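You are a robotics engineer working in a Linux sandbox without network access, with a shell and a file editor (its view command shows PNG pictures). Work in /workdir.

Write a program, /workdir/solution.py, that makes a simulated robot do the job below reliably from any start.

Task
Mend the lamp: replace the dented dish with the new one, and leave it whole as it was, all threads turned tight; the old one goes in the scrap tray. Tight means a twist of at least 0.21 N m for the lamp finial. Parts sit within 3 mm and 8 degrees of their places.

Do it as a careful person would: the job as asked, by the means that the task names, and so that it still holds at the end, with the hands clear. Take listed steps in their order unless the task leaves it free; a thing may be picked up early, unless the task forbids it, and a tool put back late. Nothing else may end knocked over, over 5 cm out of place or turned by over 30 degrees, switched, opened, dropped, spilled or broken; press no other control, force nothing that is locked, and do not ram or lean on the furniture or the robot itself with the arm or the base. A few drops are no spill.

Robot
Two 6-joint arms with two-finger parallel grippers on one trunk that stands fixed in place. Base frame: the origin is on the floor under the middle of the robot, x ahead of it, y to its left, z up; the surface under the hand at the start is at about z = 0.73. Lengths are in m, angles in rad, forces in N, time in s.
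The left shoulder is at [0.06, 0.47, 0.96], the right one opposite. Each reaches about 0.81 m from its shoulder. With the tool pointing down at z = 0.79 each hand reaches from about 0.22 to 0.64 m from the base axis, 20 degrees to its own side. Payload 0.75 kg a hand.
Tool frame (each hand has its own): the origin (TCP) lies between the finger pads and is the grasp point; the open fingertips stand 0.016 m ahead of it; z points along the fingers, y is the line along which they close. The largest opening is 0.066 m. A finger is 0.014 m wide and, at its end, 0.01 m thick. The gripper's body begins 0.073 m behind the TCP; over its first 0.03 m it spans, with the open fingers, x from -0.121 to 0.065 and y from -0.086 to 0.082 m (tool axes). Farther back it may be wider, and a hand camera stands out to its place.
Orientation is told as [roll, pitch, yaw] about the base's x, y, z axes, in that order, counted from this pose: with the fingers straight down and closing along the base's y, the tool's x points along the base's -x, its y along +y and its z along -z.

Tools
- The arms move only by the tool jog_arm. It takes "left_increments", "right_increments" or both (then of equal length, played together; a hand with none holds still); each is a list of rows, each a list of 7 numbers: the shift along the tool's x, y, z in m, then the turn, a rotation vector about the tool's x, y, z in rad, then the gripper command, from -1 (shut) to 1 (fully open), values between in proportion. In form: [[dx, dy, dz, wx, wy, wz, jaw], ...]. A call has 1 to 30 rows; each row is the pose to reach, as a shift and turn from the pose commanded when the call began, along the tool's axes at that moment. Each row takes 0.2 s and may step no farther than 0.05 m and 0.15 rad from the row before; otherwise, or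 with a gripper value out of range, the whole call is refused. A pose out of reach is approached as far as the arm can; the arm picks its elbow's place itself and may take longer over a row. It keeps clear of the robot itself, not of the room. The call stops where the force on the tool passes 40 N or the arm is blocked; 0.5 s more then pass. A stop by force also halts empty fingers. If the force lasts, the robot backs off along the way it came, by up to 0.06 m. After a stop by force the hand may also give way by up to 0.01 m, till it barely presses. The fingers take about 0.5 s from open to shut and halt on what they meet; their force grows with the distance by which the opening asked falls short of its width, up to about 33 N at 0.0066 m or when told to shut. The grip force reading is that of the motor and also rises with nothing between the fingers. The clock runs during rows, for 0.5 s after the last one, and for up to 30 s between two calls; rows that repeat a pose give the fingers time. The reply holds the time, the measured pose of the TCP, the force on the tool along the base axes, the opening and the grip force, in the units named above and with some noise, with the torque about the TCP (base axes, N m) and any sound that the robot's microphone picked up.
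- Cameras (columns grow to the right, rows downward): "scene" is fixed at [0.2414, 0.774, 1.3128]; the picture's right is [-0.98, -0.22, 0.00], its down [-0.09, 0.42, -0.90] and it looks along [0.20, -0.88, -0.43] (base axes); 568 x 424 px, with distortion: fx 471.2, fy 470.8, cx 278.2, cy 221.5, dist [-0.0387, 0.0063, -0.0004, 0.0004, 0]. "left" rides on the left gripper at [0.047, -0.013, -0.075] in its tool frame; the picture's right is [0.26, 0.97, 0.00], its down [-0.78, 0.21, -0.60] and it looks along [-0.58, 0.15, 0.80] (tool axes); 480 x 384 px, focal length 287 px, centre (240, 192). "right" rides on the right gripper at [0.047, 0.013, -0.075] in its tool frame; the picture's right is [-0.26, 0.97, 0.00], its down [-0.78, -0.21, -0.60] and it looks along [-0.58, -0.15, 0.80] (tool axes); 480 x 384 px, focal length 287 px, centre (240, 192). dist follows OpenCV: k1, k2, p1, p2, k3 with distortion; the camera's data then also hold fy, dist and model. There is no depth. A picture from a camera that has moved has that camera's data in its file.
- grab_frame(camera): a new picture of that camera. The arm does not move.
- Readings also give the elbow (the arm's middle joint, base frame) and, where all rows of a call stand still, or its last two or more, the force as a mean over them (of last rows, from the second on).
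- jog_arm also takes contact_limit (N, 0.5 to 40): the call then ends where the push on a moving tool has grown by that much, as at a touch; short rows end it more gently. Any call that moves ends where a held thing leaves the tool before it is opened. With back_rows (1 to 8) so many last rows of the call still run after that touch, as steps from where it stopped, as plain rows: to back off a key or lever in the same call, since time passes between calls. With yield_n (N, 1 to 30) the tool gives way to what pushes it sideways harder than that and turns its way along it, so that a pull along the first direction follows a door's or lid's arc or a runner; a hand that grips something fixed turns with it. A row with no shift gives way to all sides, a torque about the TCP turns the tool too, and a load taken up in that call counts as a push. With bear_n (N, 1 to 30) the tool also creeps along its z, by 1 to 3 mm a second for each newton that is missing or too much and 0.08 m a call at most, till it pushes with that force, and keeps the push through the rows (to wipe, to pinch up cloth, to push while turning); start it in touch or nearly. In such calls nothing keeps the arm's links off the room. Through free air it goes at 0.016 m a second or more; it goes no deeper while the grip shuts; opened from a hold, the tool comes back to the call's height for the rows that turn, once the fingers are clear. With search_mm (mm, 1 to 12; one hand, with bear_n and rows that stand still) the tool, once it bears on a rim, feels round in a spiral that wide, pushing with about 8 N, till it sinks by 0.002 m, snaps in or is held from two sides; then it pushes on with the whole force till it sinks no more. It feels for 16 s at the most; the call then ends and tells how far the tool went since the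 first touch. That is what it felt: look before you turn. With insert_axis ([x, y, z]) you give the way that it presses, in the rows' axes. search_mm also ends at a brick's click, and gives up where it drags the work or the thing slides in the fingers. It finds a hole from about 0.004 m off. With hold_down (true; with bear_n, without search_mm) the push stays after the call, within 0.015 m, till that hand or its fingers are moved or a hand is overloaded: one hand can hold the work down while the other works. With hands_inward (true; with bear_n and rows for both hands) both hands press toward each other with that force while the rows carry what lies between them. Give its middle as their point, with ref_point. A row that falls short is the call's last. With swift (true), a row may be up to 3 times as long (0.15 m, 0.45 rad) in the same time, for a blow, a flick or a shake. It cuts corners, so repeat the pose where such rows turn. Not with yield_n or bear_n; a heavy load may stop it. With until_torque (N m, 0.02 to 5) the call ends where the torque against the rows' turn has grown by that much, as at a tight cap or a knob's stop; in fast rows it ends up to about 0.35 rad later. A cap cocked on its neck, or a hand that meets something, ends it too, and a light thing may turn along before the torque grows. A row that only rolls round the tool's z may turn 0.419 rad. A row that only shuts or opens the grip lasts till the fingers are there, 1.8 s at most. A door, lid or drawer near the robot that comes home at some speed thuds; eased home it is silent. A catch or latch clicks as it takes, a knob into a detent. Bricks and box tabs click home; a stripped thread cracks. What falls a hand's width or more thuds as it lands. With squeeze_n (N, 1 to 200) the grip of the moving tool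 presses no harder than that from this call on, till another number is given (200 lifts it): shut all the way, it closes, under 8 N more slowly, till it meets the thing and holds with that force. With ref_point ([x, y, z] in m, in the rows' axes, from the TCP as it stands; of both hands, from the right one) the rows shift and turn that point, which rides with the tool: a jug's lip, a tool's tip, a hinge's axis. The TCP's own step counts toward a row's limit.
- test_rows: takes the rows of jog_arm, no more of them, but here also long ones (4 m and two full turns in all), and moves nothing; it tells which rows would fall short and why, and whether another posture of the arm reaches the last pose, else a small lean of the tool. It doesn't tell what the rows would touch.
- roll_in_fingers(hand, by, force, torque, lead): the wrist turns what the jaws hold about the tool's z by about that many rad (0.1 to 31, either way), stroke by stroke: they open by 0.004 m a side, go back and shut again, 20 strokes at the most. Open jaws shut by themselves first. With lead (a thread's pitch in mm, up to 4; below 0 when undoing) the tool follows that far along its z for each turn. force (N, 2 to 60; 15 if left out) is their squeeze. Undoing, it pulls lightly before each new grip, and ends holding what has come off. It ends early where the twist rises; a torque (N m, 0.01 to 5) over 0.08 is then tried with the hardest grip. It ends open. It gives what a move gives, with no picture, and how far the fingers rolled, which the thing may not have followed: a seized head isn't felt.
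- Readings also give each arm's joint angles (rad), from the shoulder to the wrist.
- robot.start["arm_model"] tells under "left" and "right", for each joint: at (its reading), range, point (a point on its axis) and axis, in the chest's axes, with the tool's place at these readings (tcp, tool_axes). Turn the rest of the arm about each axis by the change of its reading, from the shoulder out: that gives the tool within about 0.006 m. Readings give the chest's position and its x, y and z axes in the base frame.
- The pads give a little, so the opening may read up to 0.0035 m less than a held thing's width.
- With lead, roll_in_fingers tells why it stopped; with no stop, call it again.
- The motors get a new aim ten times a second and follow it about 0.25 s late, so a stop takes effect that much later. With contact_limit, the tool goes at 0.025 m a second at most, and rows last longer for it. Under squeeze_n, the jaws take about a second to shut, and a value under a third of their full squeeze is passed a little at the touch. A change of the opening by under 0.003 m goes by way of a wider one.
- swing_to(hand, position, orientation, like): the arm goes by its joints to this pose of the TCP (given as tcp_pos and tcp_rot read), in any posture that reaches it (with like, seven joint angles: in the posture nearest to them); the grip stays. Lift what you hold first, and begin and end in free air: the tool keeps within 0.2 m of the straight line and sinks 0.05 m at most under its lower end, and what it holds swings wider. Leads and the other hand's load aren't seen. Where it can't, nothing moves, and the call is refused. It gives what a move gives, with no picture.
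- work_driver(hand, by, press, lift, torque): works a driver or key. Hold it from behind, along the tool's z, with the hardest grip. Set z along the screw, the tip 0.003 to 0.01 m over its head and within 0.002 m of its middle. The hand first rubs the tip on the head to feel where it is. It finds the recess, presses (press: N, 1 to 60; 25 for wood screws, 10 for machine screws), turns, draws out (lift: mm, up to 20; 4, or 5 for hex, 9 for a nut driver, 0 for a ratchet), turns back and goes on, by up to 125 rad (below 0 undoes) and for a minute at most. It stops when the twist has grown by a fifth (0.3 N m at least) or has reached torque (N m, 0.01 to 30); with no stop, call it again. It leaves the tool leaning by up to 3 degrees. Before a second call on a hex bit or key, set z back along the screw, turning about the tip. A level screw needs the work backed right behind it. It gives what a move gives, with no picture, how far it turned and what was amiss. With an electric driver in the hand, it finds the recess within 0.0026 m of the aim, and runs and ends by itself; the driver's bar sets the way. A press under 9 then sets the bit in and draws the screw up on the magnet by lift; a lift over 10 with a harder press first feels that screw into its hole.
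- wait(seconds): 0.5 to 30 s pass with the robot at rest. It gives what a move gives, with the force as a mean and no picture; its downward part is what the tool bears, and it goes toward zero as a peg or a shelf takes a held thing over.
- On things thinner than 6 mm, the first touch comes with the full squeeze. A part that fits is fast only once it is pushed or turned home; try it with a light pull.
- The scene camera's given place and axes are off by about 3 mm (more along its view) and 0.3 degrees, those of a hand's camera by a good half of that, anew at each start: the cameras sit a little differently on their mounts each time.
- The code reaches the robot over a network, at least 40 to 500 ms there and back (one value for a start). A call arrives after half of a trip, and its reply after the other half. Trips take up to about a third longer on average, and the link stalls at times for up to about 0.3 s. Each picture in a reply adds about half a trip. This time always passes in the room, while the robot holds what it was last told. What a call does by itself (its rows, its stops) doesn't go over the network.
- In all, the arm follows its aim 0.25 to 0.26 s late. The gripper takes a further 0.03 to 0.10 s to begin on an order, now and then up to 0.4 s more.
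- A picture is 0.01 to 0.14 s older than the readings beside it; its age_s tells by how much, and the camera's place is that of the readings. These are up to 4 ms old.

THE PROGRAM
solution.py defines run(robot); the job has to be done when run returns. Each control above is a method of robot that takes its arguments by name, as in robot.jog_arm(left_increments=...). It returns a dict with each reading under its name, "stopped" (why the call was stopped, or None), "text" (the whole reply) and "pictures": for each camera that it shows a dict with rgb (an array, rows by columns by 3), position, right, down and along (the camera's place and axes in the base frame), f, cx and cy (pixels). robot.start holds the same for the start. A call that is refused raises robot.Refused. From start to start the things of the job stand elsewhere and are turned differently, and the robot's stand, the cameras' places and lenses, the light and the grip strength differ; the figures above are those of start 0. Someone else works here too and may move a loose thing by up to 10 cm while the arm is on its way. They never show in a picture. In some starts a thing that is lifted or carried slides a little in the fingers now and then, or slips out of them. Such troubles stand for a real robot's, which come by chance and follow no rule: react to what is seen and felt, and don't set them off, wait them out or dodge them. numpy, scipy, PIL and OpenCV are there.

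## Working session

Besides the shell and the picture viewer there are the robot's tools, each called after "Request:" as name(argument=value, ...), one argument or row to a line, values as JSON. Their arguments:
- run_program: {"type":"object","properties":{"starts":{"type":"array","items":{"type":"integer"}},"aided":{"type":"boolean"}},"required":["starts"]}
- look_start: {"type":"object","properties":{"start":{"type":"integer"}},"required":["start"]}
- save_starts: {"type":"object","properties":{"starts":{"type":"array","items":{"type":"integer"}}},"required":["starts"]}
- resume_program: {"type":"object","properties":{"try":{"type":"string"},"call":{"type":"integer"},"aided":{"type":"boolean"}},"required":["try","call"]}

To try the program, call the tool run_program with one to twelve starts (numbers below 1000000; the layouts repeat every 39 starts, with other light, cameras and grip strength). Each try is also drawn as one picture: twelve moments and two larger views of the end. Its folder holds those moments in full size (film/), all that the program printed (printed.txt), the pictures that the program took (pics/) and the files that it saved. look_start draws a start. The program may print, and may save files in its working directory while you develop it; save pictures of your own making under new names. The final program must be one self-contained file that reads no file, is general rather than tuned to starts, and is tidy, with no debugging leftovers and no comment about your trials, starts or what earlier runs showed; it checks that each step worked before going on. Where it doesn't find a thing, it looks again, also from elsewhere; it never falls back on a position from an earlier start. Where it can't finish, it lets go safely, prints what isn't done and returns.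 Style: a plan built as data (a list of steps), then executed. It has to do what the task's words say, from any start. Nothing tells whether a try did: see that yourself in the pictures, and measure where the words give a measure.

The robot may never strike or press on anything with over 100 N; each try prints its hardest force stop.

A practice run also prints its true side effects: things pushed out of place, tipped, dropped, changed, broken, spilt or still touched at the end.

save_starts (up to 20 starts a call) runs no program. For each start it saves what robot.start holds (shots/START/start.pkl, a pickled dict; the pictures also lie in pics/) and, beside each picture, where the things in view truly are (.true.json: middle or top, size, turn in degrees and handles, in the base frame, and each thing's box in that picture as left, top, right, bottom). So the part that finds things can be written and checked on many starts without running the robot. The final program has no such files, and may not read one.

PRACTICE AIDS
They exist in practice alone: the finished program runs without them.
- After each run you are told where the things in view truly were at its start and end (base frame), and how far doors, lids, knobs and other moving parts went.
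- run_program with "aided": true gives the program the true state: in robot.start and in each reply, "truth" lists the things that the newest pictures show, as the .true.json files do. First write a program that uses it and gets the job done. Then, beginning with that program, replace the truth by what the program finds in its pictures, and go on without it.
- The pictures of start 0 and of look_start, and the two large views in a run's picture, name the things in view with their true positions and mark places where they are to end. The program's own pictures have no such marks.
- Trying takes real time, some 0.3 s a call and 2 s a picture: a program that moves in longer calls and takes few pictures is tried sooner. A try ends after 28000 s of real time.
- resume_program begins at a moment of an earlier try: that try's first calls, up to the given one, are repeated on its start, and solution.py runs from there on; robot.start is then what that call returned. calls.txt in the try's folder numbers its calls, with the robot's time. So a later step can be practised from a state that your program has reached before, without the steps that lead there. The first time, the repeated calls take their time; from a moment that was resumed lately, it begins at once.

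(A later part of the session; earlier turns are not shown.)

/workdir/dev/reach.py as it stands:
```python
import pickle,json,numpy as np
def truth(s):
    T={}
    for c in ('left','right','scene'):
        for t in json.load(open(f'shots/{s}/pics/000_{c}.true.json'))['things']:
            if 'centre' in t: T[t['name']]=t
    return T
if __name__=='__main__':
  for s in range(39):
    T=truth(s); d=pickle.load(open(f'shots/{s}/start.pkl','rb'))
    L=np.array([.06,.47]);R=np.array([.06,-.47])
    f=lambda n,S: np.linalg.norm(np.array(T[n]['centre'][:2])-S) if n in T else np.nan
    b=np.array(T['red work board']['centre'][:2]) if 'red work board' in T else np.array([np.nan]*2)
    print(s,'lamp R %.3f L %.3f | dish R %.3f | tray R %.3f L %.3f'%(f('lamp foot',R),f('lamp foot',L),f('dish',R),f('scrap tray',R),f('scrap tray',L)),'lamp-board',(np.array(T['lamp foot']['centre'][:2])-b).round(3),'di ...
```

```bash
cd /workdir/dev; cat src/f_handle.py
```

```text
# ---------------------------------------------------------------- taking and placing a part

HEADINGS = np.arange(30) * TURN / 30
LEANS = np.arange(0, 0.95, 0.1)
LIGHT, CARRY, FIRM = 10, 20, 60     # squeeze, N


def grip_pose(part, base, heading, lean):
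    """The hand's pose when it holds a part that stands at base."""
    pose = hand_pose(base.p + (PARTS[part].grip + 0.005 * np.sin(lean)) * UP, heading, lean)
    return pose + -PARTS[part].ahead * pose.z


def cheapest(choices, costs, what):
    if not np.isfinite(np.min(costs, initial=np.inf)):
        raise Trouble(f'there is no way to {what}')
    return choices[int(np.argmin(costs))]


class Handler(Bench):
    """An end of a part's way is given as (thing that it lies on or in, the part's pose there)."""

    def headroom(self, part, thing):
        """How far a part has to rise to be clear of its place."""
        return ROD_TIP + 0.008 - self.level(part) if thing == 'lamp' else 0.03

    def stand_off(self, arm, part, thing, grip):
        """The pose behind a grip from which the hand looks, and to which it draws back."""
        height = PARTS[part].height
        top = max(height, ROD_TIP - self.level(part)) if thing == 'lamp' else height + 0.04 * (thing == 'tray')
        return arm.within_reach(grip + (PARTS[part].grip + PARTS[part].ahead - top - 0.045) * grip.z)

    def grip_costs(self, arm, part, end, lean, headings=HEADINGS):
        thing, base = end
        solids, grips = self.solids(thing), [grip_pose(part, base, heading, lean) for heading in headings]
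        costs = arm.strain(grips, solids) + arm.strain([grip + self.headroom(part, thing) * UP for grip in grips], solids)
        for k in np.flatnonzero(np.isfinite(costs)):
            costs[k] += 0.3 * arm.strain([self.stand_off(arm, part, thing, grips[k])], solids)[0]
        return costs

    def best_way(self, part, ends, arms, leans=LEANS):
        """A part keeps its lean in the fingers, so the arm and lean have to suit all ends of its way."""
        ways = [(arm, lean) for arm in arms for lean in leans]
        costs = [2 * lean + sum(self.grip_costs(arm, part, end, lean).min() for end in ends) for arm, lean in ways]
        return cheapest(ways, costs, f'carry the {part}')

    def carrier(self, part, end, arms, leans=LEANS):
        """The arm that takes the part to this end. If none can, the part is first put within reach."""
        try:
            arm = self.best_way(part, [self.home(part), end], arms, leans)[0]
        except Trouble:
            arm = self.best_way(part, [end], arms, leans)[0]
            giver = self.call(self.best_way(part, [self.home(part)], self.arms)[0])
            self.take(giver, part)
            self.park(giver, arm)
        return self.call(arm)

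    def visit(self, arm, thing, viewpoint):
        """Goes to look at a thing, until it is where the viewpoint was chosen for."""
        for _ in range(5):
            before = self.at[thing].p
            self.travel(arm, viewpoint())
            if not self.look(arm, thing):
                self.find(arm, thing)
            elif norm(self.at[thing].p - before) < 0.012:
                return
        raise Trouble(f'the {thing} could not be made out')

    def centre(self, arm, part, heading, lean):
        """With the open fingers round a part, looks once more and sets them exactly."""
        if not self.look(arm, self.home(part)[0], near=True):
            raise Trouble(f'the {part} is not between the fingers')
        arm.settle(grip_pose(part, self.home(part)[1], heading, lean))

    def reach_for(self, arm, part, choose):
        """Brings the open fingers round a part; choose() gives the heading and lean for its present place."""
        thing, way = self.home(part)[0], []

        def viewpoint():
            way[:] = choose()
            return self.stand_off(arm, part, thing, grip_pose(part, self.home(part)[1], *way))

        self.visit(arm, thing, viewpoint)
        if PARTS[part].opening < OPEN:
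            arm.open(PARTS[part].opening)
        arm.move(grip_pose(part, self.home(part)[1], *way))
        self.centre(arm, part, *way)

    def grasp(self, arm, part, squeeze):
        width = arm.shut(squeeze)
        if abs(width - PARTS[part].width) > 0.004:
            raise Trouble(f'the fingers shut on {width:.3f} m, not on the {part}')

    def lift(self, arm, part):
        """Raises the gripped part clear of its place, and makes sure that it came along."""
        thing, base = self.home(part)
        arm.load, arm.load_pose = part, arm.tool.inv @ base
        arm.load_pose.p[1] = 0.0
        self.stack.pop() if thing == 'lamp' else self.at.pop(part)
        arm.move(arm.tool + (self.headroom(part, thing) + 0.012) * UP, pace=0.3)
        self.check_hold(arm)

    def take(self, arm, part, ends=(), leans=LEANS, turn=None):
        """Picks a part up with a lean that suits these ends too; a dish at this turn from a spout."""
        def choose():
            lean = self.best_way(part, [self.home(part), *ends], [arm], leans)[1]
            headings = HEADINGS if turn is None else self.at[part].yaw + turn + SPOUTS * np.arange(5)
            return cheapest(headings, self.grip_costs(arm, part, self.home(part), lean, headings), f'take the {part}'), lean

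        self.reach_for(arm, part, choose)
        self.grasp(arm, part, CARRY)
        self.lift(arm, part)

    def check_hold(self, arm):
        """Finds how the part sits in the fingers. Returns the picture, with the part covered."""
        part = arm.load
        if arm.read('width') < 0.01:
            raise Dropped(f'the {part} slipped out of the fingers')
        picture = arm.picture(fingers_covered='dish' in part)
        axes = np.kron(np.eye(2), arm.tool.R)
        for wide in (1, 3):
            spread = np.diag([0.002 * wide, 0.0007, 0.002 * wide, 0.015, 0.06 * wide, 0.02 * wide]) ** 2
            fit = picture.search(self.model(part), [arm.tool @ arm.load_pose], axes @ spread @ axes.T)
            if fit.score > SURE:
                break
        else:
            raise Trouble(f'the {part} cannot be made out in the fingers')
        arm.load_pose = arm.tool.inv @ fit.pose
        picture.cover_fingers(arm.read('width'))
        picture.cover(picture.project(fit.pose(cloud_of(self.model(part)))))
        return picture

    def holding(self, arm, place, yaw):
        """The hand's pose that has the held part upright at this place."""
        return upright(place, yaw) @ arm.load_pose.inv

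    def put_costs(self, arm, place, yaws, ignore=None):
        solids = self.solids(ignore)
        return sum(arm.strain([self.holding(arm, place + rise * UP, yaw) for yaw in yaws], solids) for rise in (0, 0.08))

    def let_go(self, arm, thing):
        """Opens the fingers and draws them back from the part."""
        part, arm.load = arm.load, None
        arm.open(PARTS[part].opening)
        arm.move(self.stand_off(arm, part, thing, arm.tool))
        if PARTS[part].opening < OPEN:
            arm.open()

    def set_down(self, arm, place, yaw):
        """Stands the held part on what is below it, at about this place."""
        part = arm.load
        arm.settle(self.holding(arm, place + 0.014 * UP, yaw), 0.003)
        arm.press_down(3, 0.03)
        self.at[part] = upright(arm.tool(arm.load_pose.p), yaw)
        self.let_go(arm, part)
        if not self.look(arm, part, near=True):
            raise Trouble(f'the {part} does not stand where it was put')

    def room(self, part):
        """For each cell of the board, how much of it would stay free round the part."""
        return cv2.distanceTransform(np.uint8(self.bare), cv2.DIST_L2, 5) * CELL - PATCH[part][0]

    def free_places(self, part, arms):
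        """Places on the board for a part, within reach of these arms, the best first."""
        def short_of(space, least, ample):
            return np.where(space < least, np.inf, 25 * np.maximum(ample - space, 0))

        costs = short_of(self.room(part), 0.015, 0.05) + 2 * norm((GRID - self.at['lamp'].p)[..., :2])
        for name, pose in self.at.items():
            away = np.linalg.norm((GRID - pose.p)[..., :2], 6 if name == 'tray' else 2, -1) - PATCH[name][0] - PATCH[part][0]
            costs += short_of(away, 0.025, 0.06 if name == 'tray' else 0.1 if name == 'lamp' else 0.08)
        for arm in arms:
            costs += short_of(0.68 - norm((GRID - arm.shoulder)[..., :2]), 0, 0.12)
        for _ in range(25):
            cost, place = costs.min(), GRID.reshape(-1, 3)[costs.argmin()]
            if np.isfinite(cost):
                costs[norm(GRID - place) < 0.03] = np.inf
                yield cost, place + self.at['lamp'].p[2] * UP

    def park(self, arm, taker):
        """Stands the held part on a free place of the board that the taker reaches too."""
        part, yaws = arm.load, HEADINGS[::2]
        for _ in range(5):
            choices, costs = [], []
            for cost, place in self.free_places(part, {arm, taker}):
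                if cost < min(costs, default=np.inf):
                    choices += [(place, yaw) for yaw in yaws]
                    costs += list(cost + self.put_costs(arm, place, yaws))
            place, yaw = cheapest(choices, costs, f'put the {part} down')
            self.travel(arm, self.holding(arm, place + 0.08 * UP, yaw))
            red, seen = self.top_view(self.check_hold(arm), place[2])
            away = norm((GRID - place)[..., :2])
            seen = (seen > 0) & (away < 0.12)
            self.bare[seen] = cv2.blur(red, (2, 2))[seen] > 0.25
            if self.room(part).flat[away.argmin()] >= 0.015:
                return self.set_down(arm, place, yaw)
        raise Trouble(f'there is no room for the {part}')

    def onto_rod(self, arm, yaws):
        """Brings the held part over the rod's tip, with one of these yaws, and gets the rod into its bore."""
        part = arm.load

        def over(gap, yaw):
            return self.holding(arm, self.at['lamp'].p + (ROD_TIP + gap) * UP, yaw)

        def depth():
            return self.at['lamp'].p[2] + ROD_TIP - arm.tool(arm.load_pose.p)[2]

        costs = arm.strain([over(0.004, yaw) for yaw in yaws], self.solids('lamp'))
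        yaw = cheapest(yaws, costs, f'bring the {part} over the rod')
        self.travel(arm, arm.within_reach(over(0.04, yaw)))
        for attempt in range(3):
            for gap in (0.04, 0.008):
                if attempt or gap < 0.01:
                    arm.move(over(gap, yaw))
                picture = self.check_hold(arm)
                if 'dish' not in part and not self.look(arm, 'lamp', picture, near=gap < 0.01):
                    raise Trouble('the lamp is not under the hand')
            arm.settle(over(0.004, yaw))
            if part != 'finial':
                arm.press_down(3, 0.008)
            if depth() < 0.005:
                arm.press_down(3, 0.008, search_mm=5)
            if depth() > 0.005 or part == 'finial':
                return yaw
        raise Trouble(f'the {part} does not go onto the rod')

    def is_seated(self, arm, part):
        """Whether a new picture shows this part on top of the lamp, in its place."""
        picture = arm.picture()
        if not self.look(arm, 'lamp', picture, near=True):
            return False
        seat = self.seat(part)
        fit = self.fit(picture, part, seat, [0.002, 0.002, 0.003], 0.0)
        return fit.score > SURE and norm(fit.pose.p - seat.p) < 0.003
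```

```bash
cd /workdir/dev; cat src/g_steps.py; cat driver.py; cat harness.py; cat build.sh ed.py
```

```text
# ---------------------------------------------------------------- the steps of the job

SNUG, TIGHT = 0.12, 0.29    # twist as read, N m; TIGHT is the 0.21 asked plus the wrist's friction and a margin


class Job(Handler):
    def __init__(self, robot):
        super().__init__(robot)
        self.spouts = 0.0       # which way the dented dish pointed

    def turner(self):
        return self.call(self.nearest(self.at['lamp'].p))

    def holder(self):
        return next((arm for arm in self.arms if arm.load), None)

    def finial_grip(self, arm):
        """The least lean with which the hand can turn the finial, and the headings at a stroke's two ends."""
        base, out = self.at['lamp'] + (ROD_TIP + 0.006) * UP, arm.heading_to(self.at['lamp'].p)
        for lean, swing in [(0.0, 2.75)] + [(lean, 0.8) for lean in np.arange(0.12, 0.8, 0.04)]:
            if all(arm.reaches(grip_pose('finial', base, out + side * swing, lean), 0.01) for side in (-1, 0, 1)):
                return lean, out - swing, out + swing
        raise Trouble('the finial is out of reach')

    def swing(self, arm, by, lean, **options):
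        """Turns the hand about the lamp's axis, anticlockwise from above. Returns why it stopped."""
        if not lean:
            return arm.roll(-by, **options)
        start, axis = arm.tool, self.at['lamp'].p
        angles = np.linspace(0, by, int(abs(by) / 0.08) + 2)[1:]
        return arm.follow([arm.solve(start.turned(rot(angle * UP), axis))[0] for angle in angles], **options)

    def heading(self, arm, middle):
        return middle + wrap(bearing(arm.tool.R[:, 1]) - TURN / 4 - middle)

    def round_finial(self, arm):
        """Brings the open fingers round the finial. Returns the lean and the ends of a stroke."""
        way = []

        def choose():
            way[:] = self.finial_grip(arm)
            return np.mean(way[1:]), way[0]

        self.reach_for(arm, 'finial', choose)
        return way

    def regrip(self, arm, heading, way, squeeze):
        """Swings the open fingers to this heading and grips the finial there."""
        lean, middle = way[0], np.mean(way[1:])
        self.swing(arm, heading - self.heading(arm, middle), lean)
        self.centre(arm, 'finial', heading, lean)
        self.grasp(arm, 'finial', squeeze)

    def unscrew(self):
        """Unscrews the finial, stroke by stroke, and lifts it off."""
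        if 'finial' not in self.stack:
            return
        arm = self.turner()
        lean, first, last = way = self.round_finial(arm)
        if not self.undone:
            self.regrip(arm, first, way, FIRM)
            arm.press_down(8, 0.01)
            self.swing(arm, 1.2, lean, **arm.pressing(8))
            self.undone = 1.2
            arm.open()
        strokes = max(1, int(np.ceil((THREAD + 1.5 - self.undone) / (last - first))))
        by = np.clip((THREAD + 1.5 - self.undone) / strokes, 0.8 * (last - first), last - first)
        for stroke in range(strokes):
            if stroke:
                arm.open()
            self.regrip(arm, first, way, CARRY)
            self.swing(arm, by, lean)
            self.undone += by
        self.lift(arm, 'finial')

    def set_aside(self, part):
        """Takes the top part off the lamp and stands it on the board."""
        arm = self.turner()
        if part in self.stack:
            self.take(arm, part)
        if arm.load:
            self.park(arm, arm)

    def scrap(self, part):
        """Takes the top part off the lamp and lays it in the tray."""
        if part in self.stack:
            self.spouts = self.at['lamp'].yaw
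        arm = self.holder() or self.carrier(part, ('tray', self.at['tray']), self.arms)

        def viewpoint():
            end = 'tray', self.at['tray']
            lean = self.best_way(part, [self.home(part), end], [arm])[1]
            heading = cheapest(HEADINGS, self.grip_costs(arm, part, end, lean), 'reach the tray')
            return self.stand_off(arm, part, 'tray', grip_pose(part, end[1], heading, lean))

        if not arm.load:
            self.visit(arm, 'tray', viewpoint)
            tray_turn = arm.true_turn
            self.take(arm, part, [('tray', self.at['tray'])])
            arm.true_turn = tray_turn
        place = self.at['tray'].p + 0.004 * UP
        yaw = cheapest(HEADINGS, self.put_costs(arm, place, HEADINGS, 'tray'), 'reach the tray')
        self.travel(arm, self.holding(arm, place + 0.08 * UP, yaw))
        self.check_hold(arm)
        self.set_down(arm, place, yaw)

    def fetch_dish(self, arm, part):
        """Takes the dish so that its spouts can point as the old ones did. The dish will hide the lamp,
        so the hand first looks at the rod from where it will hold the dish."""
        way = []

        def viewpoint():
            costs = [2 * lean + self.grip_costs(arm, part, ('lamp', self.seat(part)), lean, self.spouts + HEADINGS)
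                     + np.tile(self.grip_costs(arm, part, self.home(part), lean, self.at[part].yaw + HEADINGS)
                               .reshape(5, -1).min(0), 5) for lean in LEANS]
            way[:] = cheapest([(self.spouts + turn, lean) for lean in LEANS for turn in HEADINGS], np.ravel(costs),
                              f'bring the {part} to the lamp')
            return arm.within_reach(grip_pose(part, self.at['lamp'] + (ROD_TIP + 0.04) * UP, *way))

        self.visit(arm, 'lamp', viewpoint)
        arm.move(grip_pose(part, self.at['lamp'] + (ROD_TIP + 0.004) * UP, *way))
        self.look(arm, 'lamp', near=True)
        lamp_turn = arm.true_turn
        self.take(arm, part, leans=way[1:], turn=way[0] - self.spouts)
        arm.true_turn = lamp_turn

    def fit_on(self, part):
        """Takes a part from the board and slides it down the rod."""
        dish, end = 'dish' in part, ('lamp', self.seat(part))
        arm = self.holder() or self.carrier(part, end, self.arms)
        if not arm.load:
            self.fetch_dish(arm, part) if dish else self.take(arm, part, [end])
        yaw = self.onto_rod(arm, self.spouts + SPOUTS * np.arange(5) if dish else HEADINGS)
        above = self.seat(part).p[2] + 0.006 - arm.tool(arm.load_pose.p)[2]
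        arm.move(arm.tool + min(above, 0) * UP, pace=0.3)
        arm.press_down(3, 0.016)
        self.stack.append(part)
        if dish:
            self.at['lamp'] = upright(self.at['lamp'].p, yaw)
        self.let_go(arm, 'lamp')
        if not self.is_seated(arm, part):
            raise Trouble(f'the {part} does not sit in its place')

    def screw_on(self):
        """Sets the finial on the rod and turns it down until it is snug."""
        arm = self.turner()
        lean, first, last = way = self.finial_grip(arm)
        if 'finial' in self.stack:
            lean, first, last = way = self.round_finial(arm)
            self.regrip(arm, last, way, CARRY)
        else:
            if not arm.load:
                self.take(self.carrier('finial', ('lamp', self.seat('finial')), [arm], [lean]), 'finial', leans=[lean])
            turn = (arm.tool @ arm.load_pose).yaw - self.heading(arm, 0)
            self.onto_rod(arm, np.array([last + turn]))
            self.stack.append('finial')
            arm.load, self.undone = None, THREAD
        while self.undone > -2 * TURN:
            before = self.heading(arm, np.mean(way[1:]))
            stopped = self.swing(arm, first - before, lean, until_torque=SNUG, **arm.pressing(3))
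            self.undone += self.heading(arm, np.mean(way[1:])) - before
            snug = self.undone < 1.5 * TURN and (stopped or arm.twist() > SNUG)
            arm.open()
            if snug:
                self.undone = 0.0
                arm.move(self.stand_off(arm, 'finial', 'lamp', arm.tool))
                return
            self.regrip(arm, last, way, CARRY)
        raise Trouble('the finial turns without coming to its seat')

    def tighten(self):
        """Turns the finial on in small steps until the twist is enough, pressing so that the foot stays."""
        arm = self.turner()
        lean, first, last = way = self.round_finial(arm)
        for _ in range(4):
            self.regrip(arm, np.mean(way[1:]) + 0.7, way, FIRM)
            arm.press_down(10, 0.01)
            for _ in range(14):
                self.swing(arm, -0.1, lean, **arm.pressing(10))
                if arm.twist() > TIGHT - 0.04 and arm.twist(4) > TIGHT:
                    arm.open()
                    arm.move(self.stand_off(arm, 'finial', 'lamp', arm.tool))
                    return
            arm.open()
        raise Trouble('the finial does not get tight')

    def withdraw(self):
        for arm in self.arms:
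            self.go_to(arm, REST)


PLAN = [
    (Job.survey,),
    (Job.unscrew,),
    (Job.set_aside, 'finial'),
    (Job.set_aside, 'collar'),
    (Job.set_aside, 'short stem'),
    (Job.scrap, 'dented dish'),
    (Job.fit_on, 'new dish'),
    (Job.fit_on, 'short stem'),
    (Job.fit_on, 'collar'),
    (Job.screw_on,),
    (Job.tighten,),
    (Job.withdraw,),
]
import sys,traceback; sys.path.insert(0,'/workdir/dev')
import harness as H, sol
def run(robot):
    H.install(sol); robot=H.Spy(robot); job=sol.Job(robot)
    try:
        for step,*a in sol.PLAN:
            H.say('=====',step.__name__,*a); step(job,*a)
    except Exception: traceback.print_exc(file=sys.stdout)
    H.finish(job)
"""dev only: logs replies, pictures and fits"""
import sys,os,pickle,time,traceback; sys.path.insert(0,'/workdir/dev')
import numpy as np,cv2
np.set_printoptions(precision=1,suppress=True,linewidth=200)
LOG=[];T={};S={'n':0,'t':0,'pic':0}
def say(*a): print('%3d %5.0f'%(S['n'],S['t']),*a,flush=True)
class Spy:
    def __init__(s,robot): s._r=robot;s.start=robot.start;s.Refused=robot.Refused;s.note(robot.start)
    def note(s,r):
        S['t']=r.get('time_s',S['t'])
        for t in r.get('truth',[]):
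            if 'centre' in t:
                o=T.get(t['name'])
                if o and t['name'] in('lamp foot','scrap tray') and np.linalg.norm(np.subtract(o['centre'],t['centre']))>.01: say('TRUTH MOVED',t['name'],o['centre'],t['centre'])
                T[t['name']]=t
    def __getattr__(s,k):
        f=getattr(s._r,k)
        def g(**kw):
            r=f(**kw);S['n']+=1;s.note(r)
            LOG.append((S['n'],k,kw,{a:b for a,b in r.items() if a!='pictures'}))
            if k=='grab_frame': S['pic']=S['n']
            if r.get('stopped'): say('STOP',r['stopped'][:110])
            ex=[l for l in r['text'].split('\n') if not l.startswith(('left_','right_','chest','time_s','left joints','right joints','taken','stopped','truth','head pan'))]
            if ex and k!='grab_frame': say('TEXT',str(ex)[:200])
            return r
        return g
FITS=[]
def draw(P,model,pose,txt=''):
    im=P.rgb[:,:,::-1].copy();im[P.free==0]=im[P.free==0]//2+np.array([50,0,0],'u1')
    F=P.outline(model,pose,4.0)
    if len(F):
        _,uv,_=P.lines(F,pose)
        for u in uv[np.abs(uv).max(1)<1000]: cv2.circle(im,tuple(np.round(u*8).astype(int)),4,(0,255,0),-1,cv2.LINE_AA,3)
    cv2.putText(im,txt,(3,378),0,.5,(0,255,255),1);return im
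def install(sol):
    os.makedirs('fits',exist_ok=True)
    orig=sol.Picture.search
    def label(model):
        return '+'.join(next((n for n,v in sol.SHAPES.items() if any(x is sh for x in v)),'fingers')[:6] for sh,_ in model if not isinstance(sh,sol.Bowl)).replace(' ','')
    def search(P,model,priors,spread,*a,**k):
        t=time.time();fit=orig(P,model,priors,spread,*a,**k);lab=label(model)
        desc=[(next(((n,i) for n,v in sol.SHAPES.items() for i,x in enumerate(v) if x is sh),None),lv) for sh,lv in model]
        FITS.append(dict(pic=S['pic'],model=desc,tool=(P.tool.p,P.tool.R),camera=(P.camera.p,P.camera.R),priors=[(p.p,p.R) for p in priors],spread=spread,fit=(fit.pose.p,fit.pose.R,fit.score,fit.count),free=cv2.imencode('.png',P.free)[1],truth=dict(T)))
        if fit.score>.3: cv2.imwrite('fits/%03d_%03d_%s.jpg'%(S['pic'],len(FITS),lab),draw(P,model,fit.pose,'%d %s %.2f %d'%(S['pic'],lab,fit.score,fit.count)))
        if fit.score>.4 or len(priors)==1: say('  fit',lab,'%.2f'%fit.score,fit.count,'d',(fit.pose.p-priors[0].p)*1000,np.degrees(sol.rotvec(fit.pose.R@priors[0].R.T)),'%.1fs'%(time.time()-t))
        return fit
    sol.Picture.search=search
    acc=sol.Job.accept
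    N={'lamp':('lamp foot',.1015),'tray':('scrap tray',.012),'new dish':('dish',.02),'dented dish':('dented dish',.02),'short stem':('short stem',.018),'collar':('lotus collar',.009),'finial':('lamp finial',.026)}
    def accept(job,arm,picture,name,fit):
        acc(job,arm,picture,name,fit);t=T.get(N[name][0])
        say(' seen',arm.side[0],name,(job.at[name].p*1000).round(1),'err',(job.at[name].p+[0,0,N[name][1]]-t['centre'])*1000 if t else None,'E',np.degrees(sol.rotvec(arm.true_turn)))
    sol.Job.accept=accept
def finish(job=None):
    pickle.dump((LOG,FITS),open('log.pkl','wb'))
    if job is not None: cv2.imwrite('bare.png',job.bare[::-1,::-1].astype('u1')*255)
#!/bin/bash
cd /workdir/dev; cat src/*.py > sol.py
def sub(p,*pairs):
    p='/workdir/dev/src/'+p;s=open(p).read()
    for a,b in pairs:
        if isinstance(a,tuple):
            i=s.index(a[0]);j=s.index(a[1],i) if a[1] else len(s);s=s[:i]+b+s[j:]
        else:
            assert s.count(a)==1,(p,a,s.count(a));s=s.replace(a,b)
    open(p,'w').write(s)
```

```bash
cd /workdir/dev; cat mock.py; cat log.py; cat data.py; cat sheet.py; ls; ls ../runs | tail -30
```

```text
import sys,pickle,time,traceback; sys.path.insert(0,'/workdir/dev')
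import numpy as np,sol
from sol import *
from reach import truth
np.set_printoptions(precision=2,suppress=True,linewidth=200)
class Fake:
    class Refused(Exception): pass
    def __init__(s,n):
        s.start=pickle.load(open(f'shots/{n}/start.pkl','rb'));s.r={k:v for k,v in s.start.items() if k.startswith(('left_','right_'))};s.r['stopped']=None;s.t=0;s.n=0;s.pics=0;s.mingap=1
    def jog_arm(s,**kw):
        side='left' if 'left_increments' in kw else 'right';rows=np.array(kw[side+'_increments']);assert 1<=len(rows)<=30
        prev=Pose()
        for w in rows:
            P=Pose(w[:3],rot(w[3:6]));d=prev.inv@P;prev=P
            assert norm(d.p)<=.05 and norm(rotvec(d.R))<=(.419 if not w[:5].any() else .15),(d.p,rotvec(d.R))
        T=Pose(s.r[side+'_tcp_pos'],euler('xyz',s.r[side+'_tcp_rot'])@FINGERS_DOWN)@P
        arm=getattr(s.job,side);job=s.job
        if 'bear_n' in kw and arm.load:
            b=T(arm.load_pose.p);floor=job.seat(arm.load).p[2] if norm((b-job.at['lamp'].p)[:2])<.01 else .745
            if arm.load=='finial' and floor>.8: floor=.947
            T=T+(-min(b[2]-floor,.0032*len(rows)+.008)*UP)
        s.r=dict(s.r);s.r[side+'_tcp_pos']=T.p;s.r[side+'_tcp_rot']=Rotation.from_matrix(T.R@FINGERS_DOWN).as_euler('xyz')
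        if rows[-1,6]>-1: s.r[side+'_width']=(rows[-1,6]+1)/2*OPEN
        s.r[side+'_wrist_torque']=-T.z*(.4 if job.undone<=0 else 0)
        s.t+=.2*len(rows)+1;s.n+=1;return s.r
    def wait(s,seconds): return s.r
Arm.aim_for=lambda s,q:q
def picture(s,**k): s.robot.pics+=1
Arm.picture=picture
def look(s,arm,name,picture=None,near=False):
    if picture is None: arm.picture()
    return True
Bench.look=look
def grasp(s,arm,part,sq): arm.shut(sq);arm.robot.r[arm.side+'_width']=PARTS[part].width
Handler.grasp=grasp
Handler.check_hold=lambda s,arm:arm.picture() or 1
Handler.is_seated=lambda s,a,p:True
Bench.top_view=lambda s,p,h:(np.ones(GRID.shape[:2]),)*2
def survey(s):
    T=s.T
    s.at={'lamp':upright([*T['lamp foot']['centre'][:2],.745],np.radians(T['lamp foot']['yaw']-18)),'tray':upright([*T['scrap tray']['centre'][:2],.745]),'new dish':upright([*T['dish']['centre'][:2],.745],np.radians(T['dish']['yaw']-18))}
    s.bare=(np.abs(GRID[...,:2]-T['red work board']['centre'][:2])<[.175,.36]).all(-1)
    for n,p in s.at.items(): s.bare&=norm((GRID-p.p)[...,:2])>PATCH[n][0]*1.3
    for a in s.arms: a.move(a.tool+max(1.1-a.tool.p[2],.005)*UP)
    for a in sorted(s.arms,key=lambda a:abs(a.tool.p[1])):
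        if abs(a.tool.p[1])<.17: s.go_to(a,OVERVIEWS[0])
    for v in OVERVIEWS[:2]:
        for a in s.arms: s.go_to(a,v)
lift=Handler.lift
def lift2(s,arm,part):
    s.notes.append('%s:%s%.2f'%(part[:3],arm.side[0],np.arccos(min(1,-arm.tool.z[2]))));lift(s,arm,part)
Handler.lift=lift2
if __name__=='__main__':
  for n in map(int,sys.argv[1:]):
    r=Fake(n);job=r.job=Job(r);job.T=truth(n);job.notes=[];t=time.time()
    try:
        survey(job)
        for step,*a in PLAN[1:]: step(job,*a)
        print(n,'ok t=%d calls=%d pics=%d cpu=%d'%(r.t,r.n,r.pics,time.time()-t),*job.notes,flush=True)
    except Trouble as e: print(n,'FAIL',step.__name__,a,e,*job.notes,flush=True)
    except KeyError as e: print(n,'no truth',e)
import sys,pickle; sys.path.insert(0,'/workdir/dev')
import numpy as np
np.set_printoptions(precision=1,suppress=True,linewidth=220)
LOG,FITS=pickle.load(open(sys.argv[1]+'/log.pkl','rb'))
a,b=int(sys.argv[2]),int(sys.argv[3])
for n,k,kw,r in LOG:
    if not a<=n<=b: continue
    if k=='grab_frame': print(n,'pic');continue
    side='left' if 'left_increments' in kw else 'right' if 'right_increments' in kw else side
    rows=kw.get(side+'_increments')
    o={x:(np.round(y,2).tolist() if x=='insert_axis' else y) for x,y in kw.items() if 'incr' not in x and x!='insert_axis'}
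    last=np.array(rows[-1]) if rows else np.zeros(7)
    print(n,'%.0f'%r['time_s'],side[0],len(rows or []),'d',last[:3]*1000,'w%.2f,%.2f,%.2f'%tuple(last[3:6]),'| p',np.array(r[side+'_tcp_pos'])*1000,'rot',np.degrees(r[side+'_tcp_rot']),'F',np.array(r[side+'_wrist_force']),'Tz %.2f'%r[side+'_wrist_torque'][2],'w %.1f'%(1000*r[side+'_width']),o or '',(r['stopped'] or '')[:50])
import sys,pickle,glob,os; sys.path.insert(0,'/workdir/dev')
import numpy as np,cv2,sol
from sol import *
from harness import draw
from sheet import sheet
np.set_printoptions(precision=1,suppress=True,linewidth=200)
def picfiles(d,LOG):
    fs=[f for f in sorted(glob.glob(d+'/pics/*.png'),key=lambda f:int(os.path.basename(f).split('_')[0])) if '/000_' not in f]
    ns=[n for n,k,kw,r in LOG if k=='grab_frame']
    return dict(zip(ns,fs))
def picture(f,F):
    tool,cam=Pose(*F['tool']),Pose(*F['camera'])
    P=Picture(dict(rgb=cv2.imread(f)[:,:,::-1].copy(),f=287.,cx=240.,cy=192.),tool,tool.inv@cam);P.free=cv2.imdecode(F['free'],0);return P
def fits(dirs,want=lambda F:True):
    for d in dirs:
        LOG,FITS=pickle.load(open(d+'/log.pkl','rb'));pf=picfiles(d,LOG)
        for F in FITS:
            F['names']=[x[0][0] if x[0] else 'fingers' for x in F['model']];F['dir']=d
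            if want(F): F['file']=pf[F['pic']];yield F
import sys,glob,cv2,numpy as np,os
def sheet(files,out,cols=4,w=480,h=384):
    ims=[]
    for f in files:
        im=cv2.imread(f) if isinstance(f,str) else f
        im=cv2.resize(im,(w,h),interpolation=cv2.INTER_AREA if im.shape[1]>w else cv2.INTER_CUBIC)
        if isinstance(f,str): cv2.putText(im,os.path.basename(f)[:-4],(3,14),0,0.5,(0,255,255),1)
        ims.append(im)
    while len(ims)%cols: ims.append(ims[0]*0)
    cv2.imwrite(out,np.vstack([np.hstack(ims[i:i+cols]) for i in range(0,len(ims),cols)]))
if __name__=='__main__':
    fs=[f for f in sys.argv[2:] if '/000_' not in f]
    sheet(fs,'/workdir/dev/s.png',int(sys.argv[1]))
__pycache__
build.sh
bundle0.py
bundle1.py
data.py
driver.py
ed.py
ev_spot.py
fing.py
harness.py
kin.py
lag.py
lag2.py
lay.py
log.py
logq.py
mock.py
old_solution.py
ov.py
plot.py
pp.sh
reach.py
rect.py
rim.py
s.png
sheet.py
sheet0.png
sheet1.png
sheet2.png
sheet3.png
sol.py
src
survey.py
top.py
vis.py
vt.py
002_start1
004_start0
005_start0
006_start0
007_start0
008_start0
009_start0
010_start0
011_start0
012_start0
013_start0
013_start39
014_start0
014_start39
015_start0
015_start4
015_start5
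016_start4
016_start7
017_start0
018_start0
018_start1
018_start2
018_start8
019_start0
019_start4
020_start0
020_start4
```

View /workdir/start0/pics/000_scene.png

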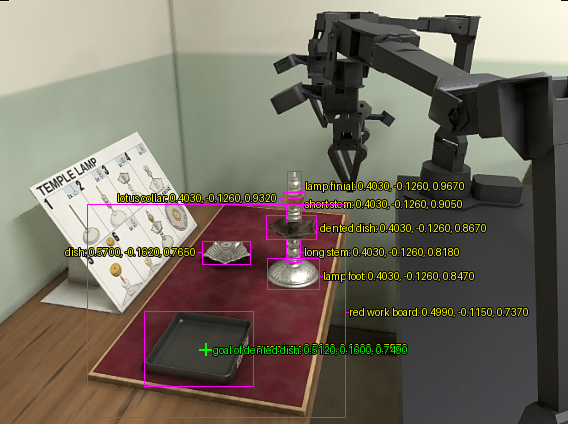

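```bash
cd /workdir/dev; grep -n "=====\|seen\|fit " ../runs/018_start8/printed.txt | tail -60; ls ../runs/018_start8/pics | grep png | tail -32
```

```text
95:254   518   fit collar 0.88 165 d [-0.9 -0.8 -3.5] [-0.3  0.6  0. ] 0.2s
96:254   518  seen r collar [ 510.9 -328.9  744.3] err [-2.1  1.1 -0.7] E [2.5 1.3 0. ]
97:254   518 ===== set_aside short stem
98:256   523   fit foot+foot+longs+dented+short 0.66 307 d [3.2 0.8 0.5] [ 0.5 -0.7 -0.3] 0.3s
99:256   523  seen r lamp [ 475.5 -100.8  745.7] err [0.5 0.2 0.2] E [ 2.1  2.  -0. ]
100:258   526   fit foot+foot+longs+dented+short 0.54 512 d [-0.6  1.   0.5] [-0.  -0.   0.6] 0.5s
101:258   526  seen r lamp [474.9 -99.8 746.2] err [-0.1  1.2  0.7] E [ 2.1  2.1 -0. ]
102:266   537   fit short 0.55 333 d [ 0.5 -0.2 -0.2] [-0.4 -0.6  0. ] 0.2s
103:268   542   fit short 0.58 336 d [-0.1 -0.3  0.2] [-0.3  0.1 -0. ] 0.2s
104:273   549   fit short 0.73 194 d [ 0.8 -0.3 -3.7] [ 0.6 -0.4 -0. ] 0.3s
105:273   549  seen r short stem [ 285.3 -121.3  746.1] err [-0.7  1.7  1.1] E [ 1.5  2.5 -0. ]
106:273   549 ===== scrap dented dish
107:276   562   fit tray 0.84 186 d [ 5.7 -7.5 10.8] [ 1.2 -5.1 -1.6] 0.3s
108:276   562  seen l tray [414.9 252.7 747.9] err [-2.1  3.7  2.9] E [-1.1  4.1  0. ]
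109:279   578   fit tray 0.83 156 d [ -2.   10.6 -10.3] [1.5 0.1 4.2] 0.3s
110:279   578  seen l tray [413.2 260.3 737.5] err [-3.8 11.3 -7.5] E [-2.6  3.9 -0.1]
111:281   580   fit tray 0.74 181 d [-11.4  -3.9  -3.5] [-0.7 -2.8  3.6] 0.3s
112:281   580  seen l tray [396.9 257.6 737.5] err [-20.1   8.6  -7.5] E [-1.9  6.7  0. ]
113:283   583   fit tray 0.82 172 d [8.7 4.9 0.1] [-0.5  0.4 -0.9] 0.2s
114:283   583  seen l tray [406.4 263.4 737.2] err [-10.6  14.4  -7.8] E [-1.4  6.3  0.1]
115:285   590   fit foot+foot+longs+dented 0.63 230 d [-33.1  -8.2  -5. ] [-3.   9.9  5.1] 0.5s
116:285   590  seen l lamp [479.5 -94.9 741.5] err [ 4.5  6.1 -4. ] E [ 2.  -3.4  0.1]
117:288   595   fit foot+foot+longs+dented 0.60 421 d [-4.7 -2.4  0.8] [0.3 0.  1.6] 0.4s
118:288   595  seen l lamp [474.9 -98.  742.3] err [-0.1  3.  -3.2] E [ 1.6 -3.5  0.1]
119:292   603   fit dented 0.61 292 d [ 0.7 -2.2  0.3] [-1.1 -0.2 -1.5] 0.2s
120:294   611   fit dented 0.63 280 d [-1.5 -1.  -0.8] [-1.2  2.3 -1.8] 0.3s
121:300   620   fit dented 0.34 300 d [2.1 0.4 6.1] [0.  0.6 1.5] 0.2s
122:300   620   fit dented 0.59 303 d [-6.4 -2.5 -0.1] [0.4 9.1 1.5] 0.1s
123:300   620  seen l dented dish [411.7 262.6 749.2] err [ 0.7 -0.4  0.2] E [-1.7 -2.7 -0.1]
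124:300   620 ===== fit_on new dish
125:304   636   fit foot+foot+longs 0.68 164 d [-2.  -4.3  2.1] [-0.5  0.5 -0. ] 0.4s
126:304   636  seen r lamp [475.5 -99.7 744.3] err [ 0.5  1.3 -1.2] E [ 2.   1.9 -0. ]
127:306   638   fit foot+foot+longs 0.62 251 d [ 1.1 -1.3  1. ] [-0.4  0.  -0. ] 0.3s
128:306   638  seen r lamp [476.7 -99.3 745.3] err [ 1.7  1.7 -0.2] E [2.4 1.9 0. ]
129:308   643   fit dented 0.76 284 d [ 0.9  6.1 -1.3] [0.9 0.9 3.4] 0.1s
130:308   643  seen r new dish [ 366.4 -288.6  745.8] err [0.4 1.4 0.8] E [1.6 1.  0. ]
131:311   646   fit dented 0.73 356 d [-1.8  0.8  0.3] [ 0.3 -0.   0.3] 0.3s
132:311   646  seen r new dish [ 364.7 -288.1  746.1] err [-1.3  1.9  1.1] E [1.3 1.  0. ]
133:316   653   fit dented 0.75 271 d [ 0.1 -0.2 -0.1] [-0.2 -0.1 -0.1] 0.2s
134:318   658   fit dented 0.57 283 d [ 3.2  3.  -4. ] [ 1.6 -0.2  0.6] 0.3s
135:320   661   fit dented 0.55 280 d [-0.4  0.   0.4] [0.2 0.3 0.3] 0.3s
136:331   686   fit foot+foot+longs+dented 0.70 249 d [ 0.1 -2.   0.8] [-0.3 -0.  -2. ] 0.2s
137:331   686  seen r lamp [476.8 -99.9 746.2] err [1.8 1.1 0.7] E [2.8 1.9 0. ]
138:331   686   fit dented 0.71 201 d [ 0.  -0.1 -0. ] [ 0.  -0.   0.1] 0.2s
139:331   686 ===== fit_on short stem
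140:333   694   fit short 0.74 188 d [1.  1.3 0.9] [ 1.6 -0.6  0. ] 0.2s
141:333   694  seen r short stem [ 285.4 -122.1  746.9] err [-0.6  0.9  1.9] E [ 1.2  2.5 -0. ]
142:335   696   fit short 0.62 327 d [-1.   1.2  0.1] [ 0.5  0.3 -0. ] 0.1s
143:335   696  seen r short stem [ 284.6 -121.2  747. ] err [-1.4  1.8  2. ] E [ 0.7  2.2 -0. ]
144:340   703   fit short 0.54 325 d [0.  0.2 0.1] [-0.2  0.4 -0. ] 0.2s
145:342   708   fit short 0.53 320 d [ 0.1  0.4 -0.6] [ 0.3  0.3 -0. ] 0.2s
146:342   708   fit foot+foot+longs+dented 0.73 177 d [-3.3 -9.7 -0.5] [-2.1  0.6 -0.3] 0.3s
147:342   708  seen r lamp [476.7 -99.6 745.5] err [1.7 1.4 0. ] E [2.7 1.6 0. ]
148:344   710   fit short 0.53 320 d [ 0.2 -0.2 -0.1] [-0.5 -0.3  0. ] 0.1s
149:344   710   fit foot+foot+longs+dented 0.70 177 d [ 0.7 -0.   0.3] [ 0.  -0.3  0.4] 0.2s
150:344   710  seen r lamp [476.2 -99.8 745.9] err [1.2 1.2 0.4] E [ 2.7  1.9 -0. ]
152:355   732   fit foot+foot+longs+dented+short 0.62 301 d [ 0.1 -0.5 -1. ] [-0.2  0.2 -0.1] 0.4s
153:355   732  seen r lamp [477.4 -99.3 744.9] err [ 2.4  1.7 -0.6] E [2.9 1.6 0. ]
154:355   732   fit short 0.44 168 d [1.1 1.3 0.9] [-0.  0.  0.] 0.1s
157:    H.say('=====',step.__name__,*a); step(job,*a)
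281_right.png
289_right.png
291_right.png
296_right.png
299_right.png
301_right.png
309_right.png
311_right.png
316_right.png
320_left.png
323_left.png
325_left.png
327_left.png
330_left.png
333_left.png
337_left.png
339_left.png
345_left.png
350_right.png
352_right.png
354_right.png
357_right.png
362_right.png
364_right.png
366_right.png
378_right.png
380_right.png
382_right.png
388_right.png
390_right.png
392_right.png
403_right.png
```

```bash
cd /workdir/dev; P=../runs/018_start8/pics; python sheet.py 4 $P/{320,323,330,333,337,339,345}_left.png $P/{362,364,366,388,390}_right.png
```

```text
(no output)
```

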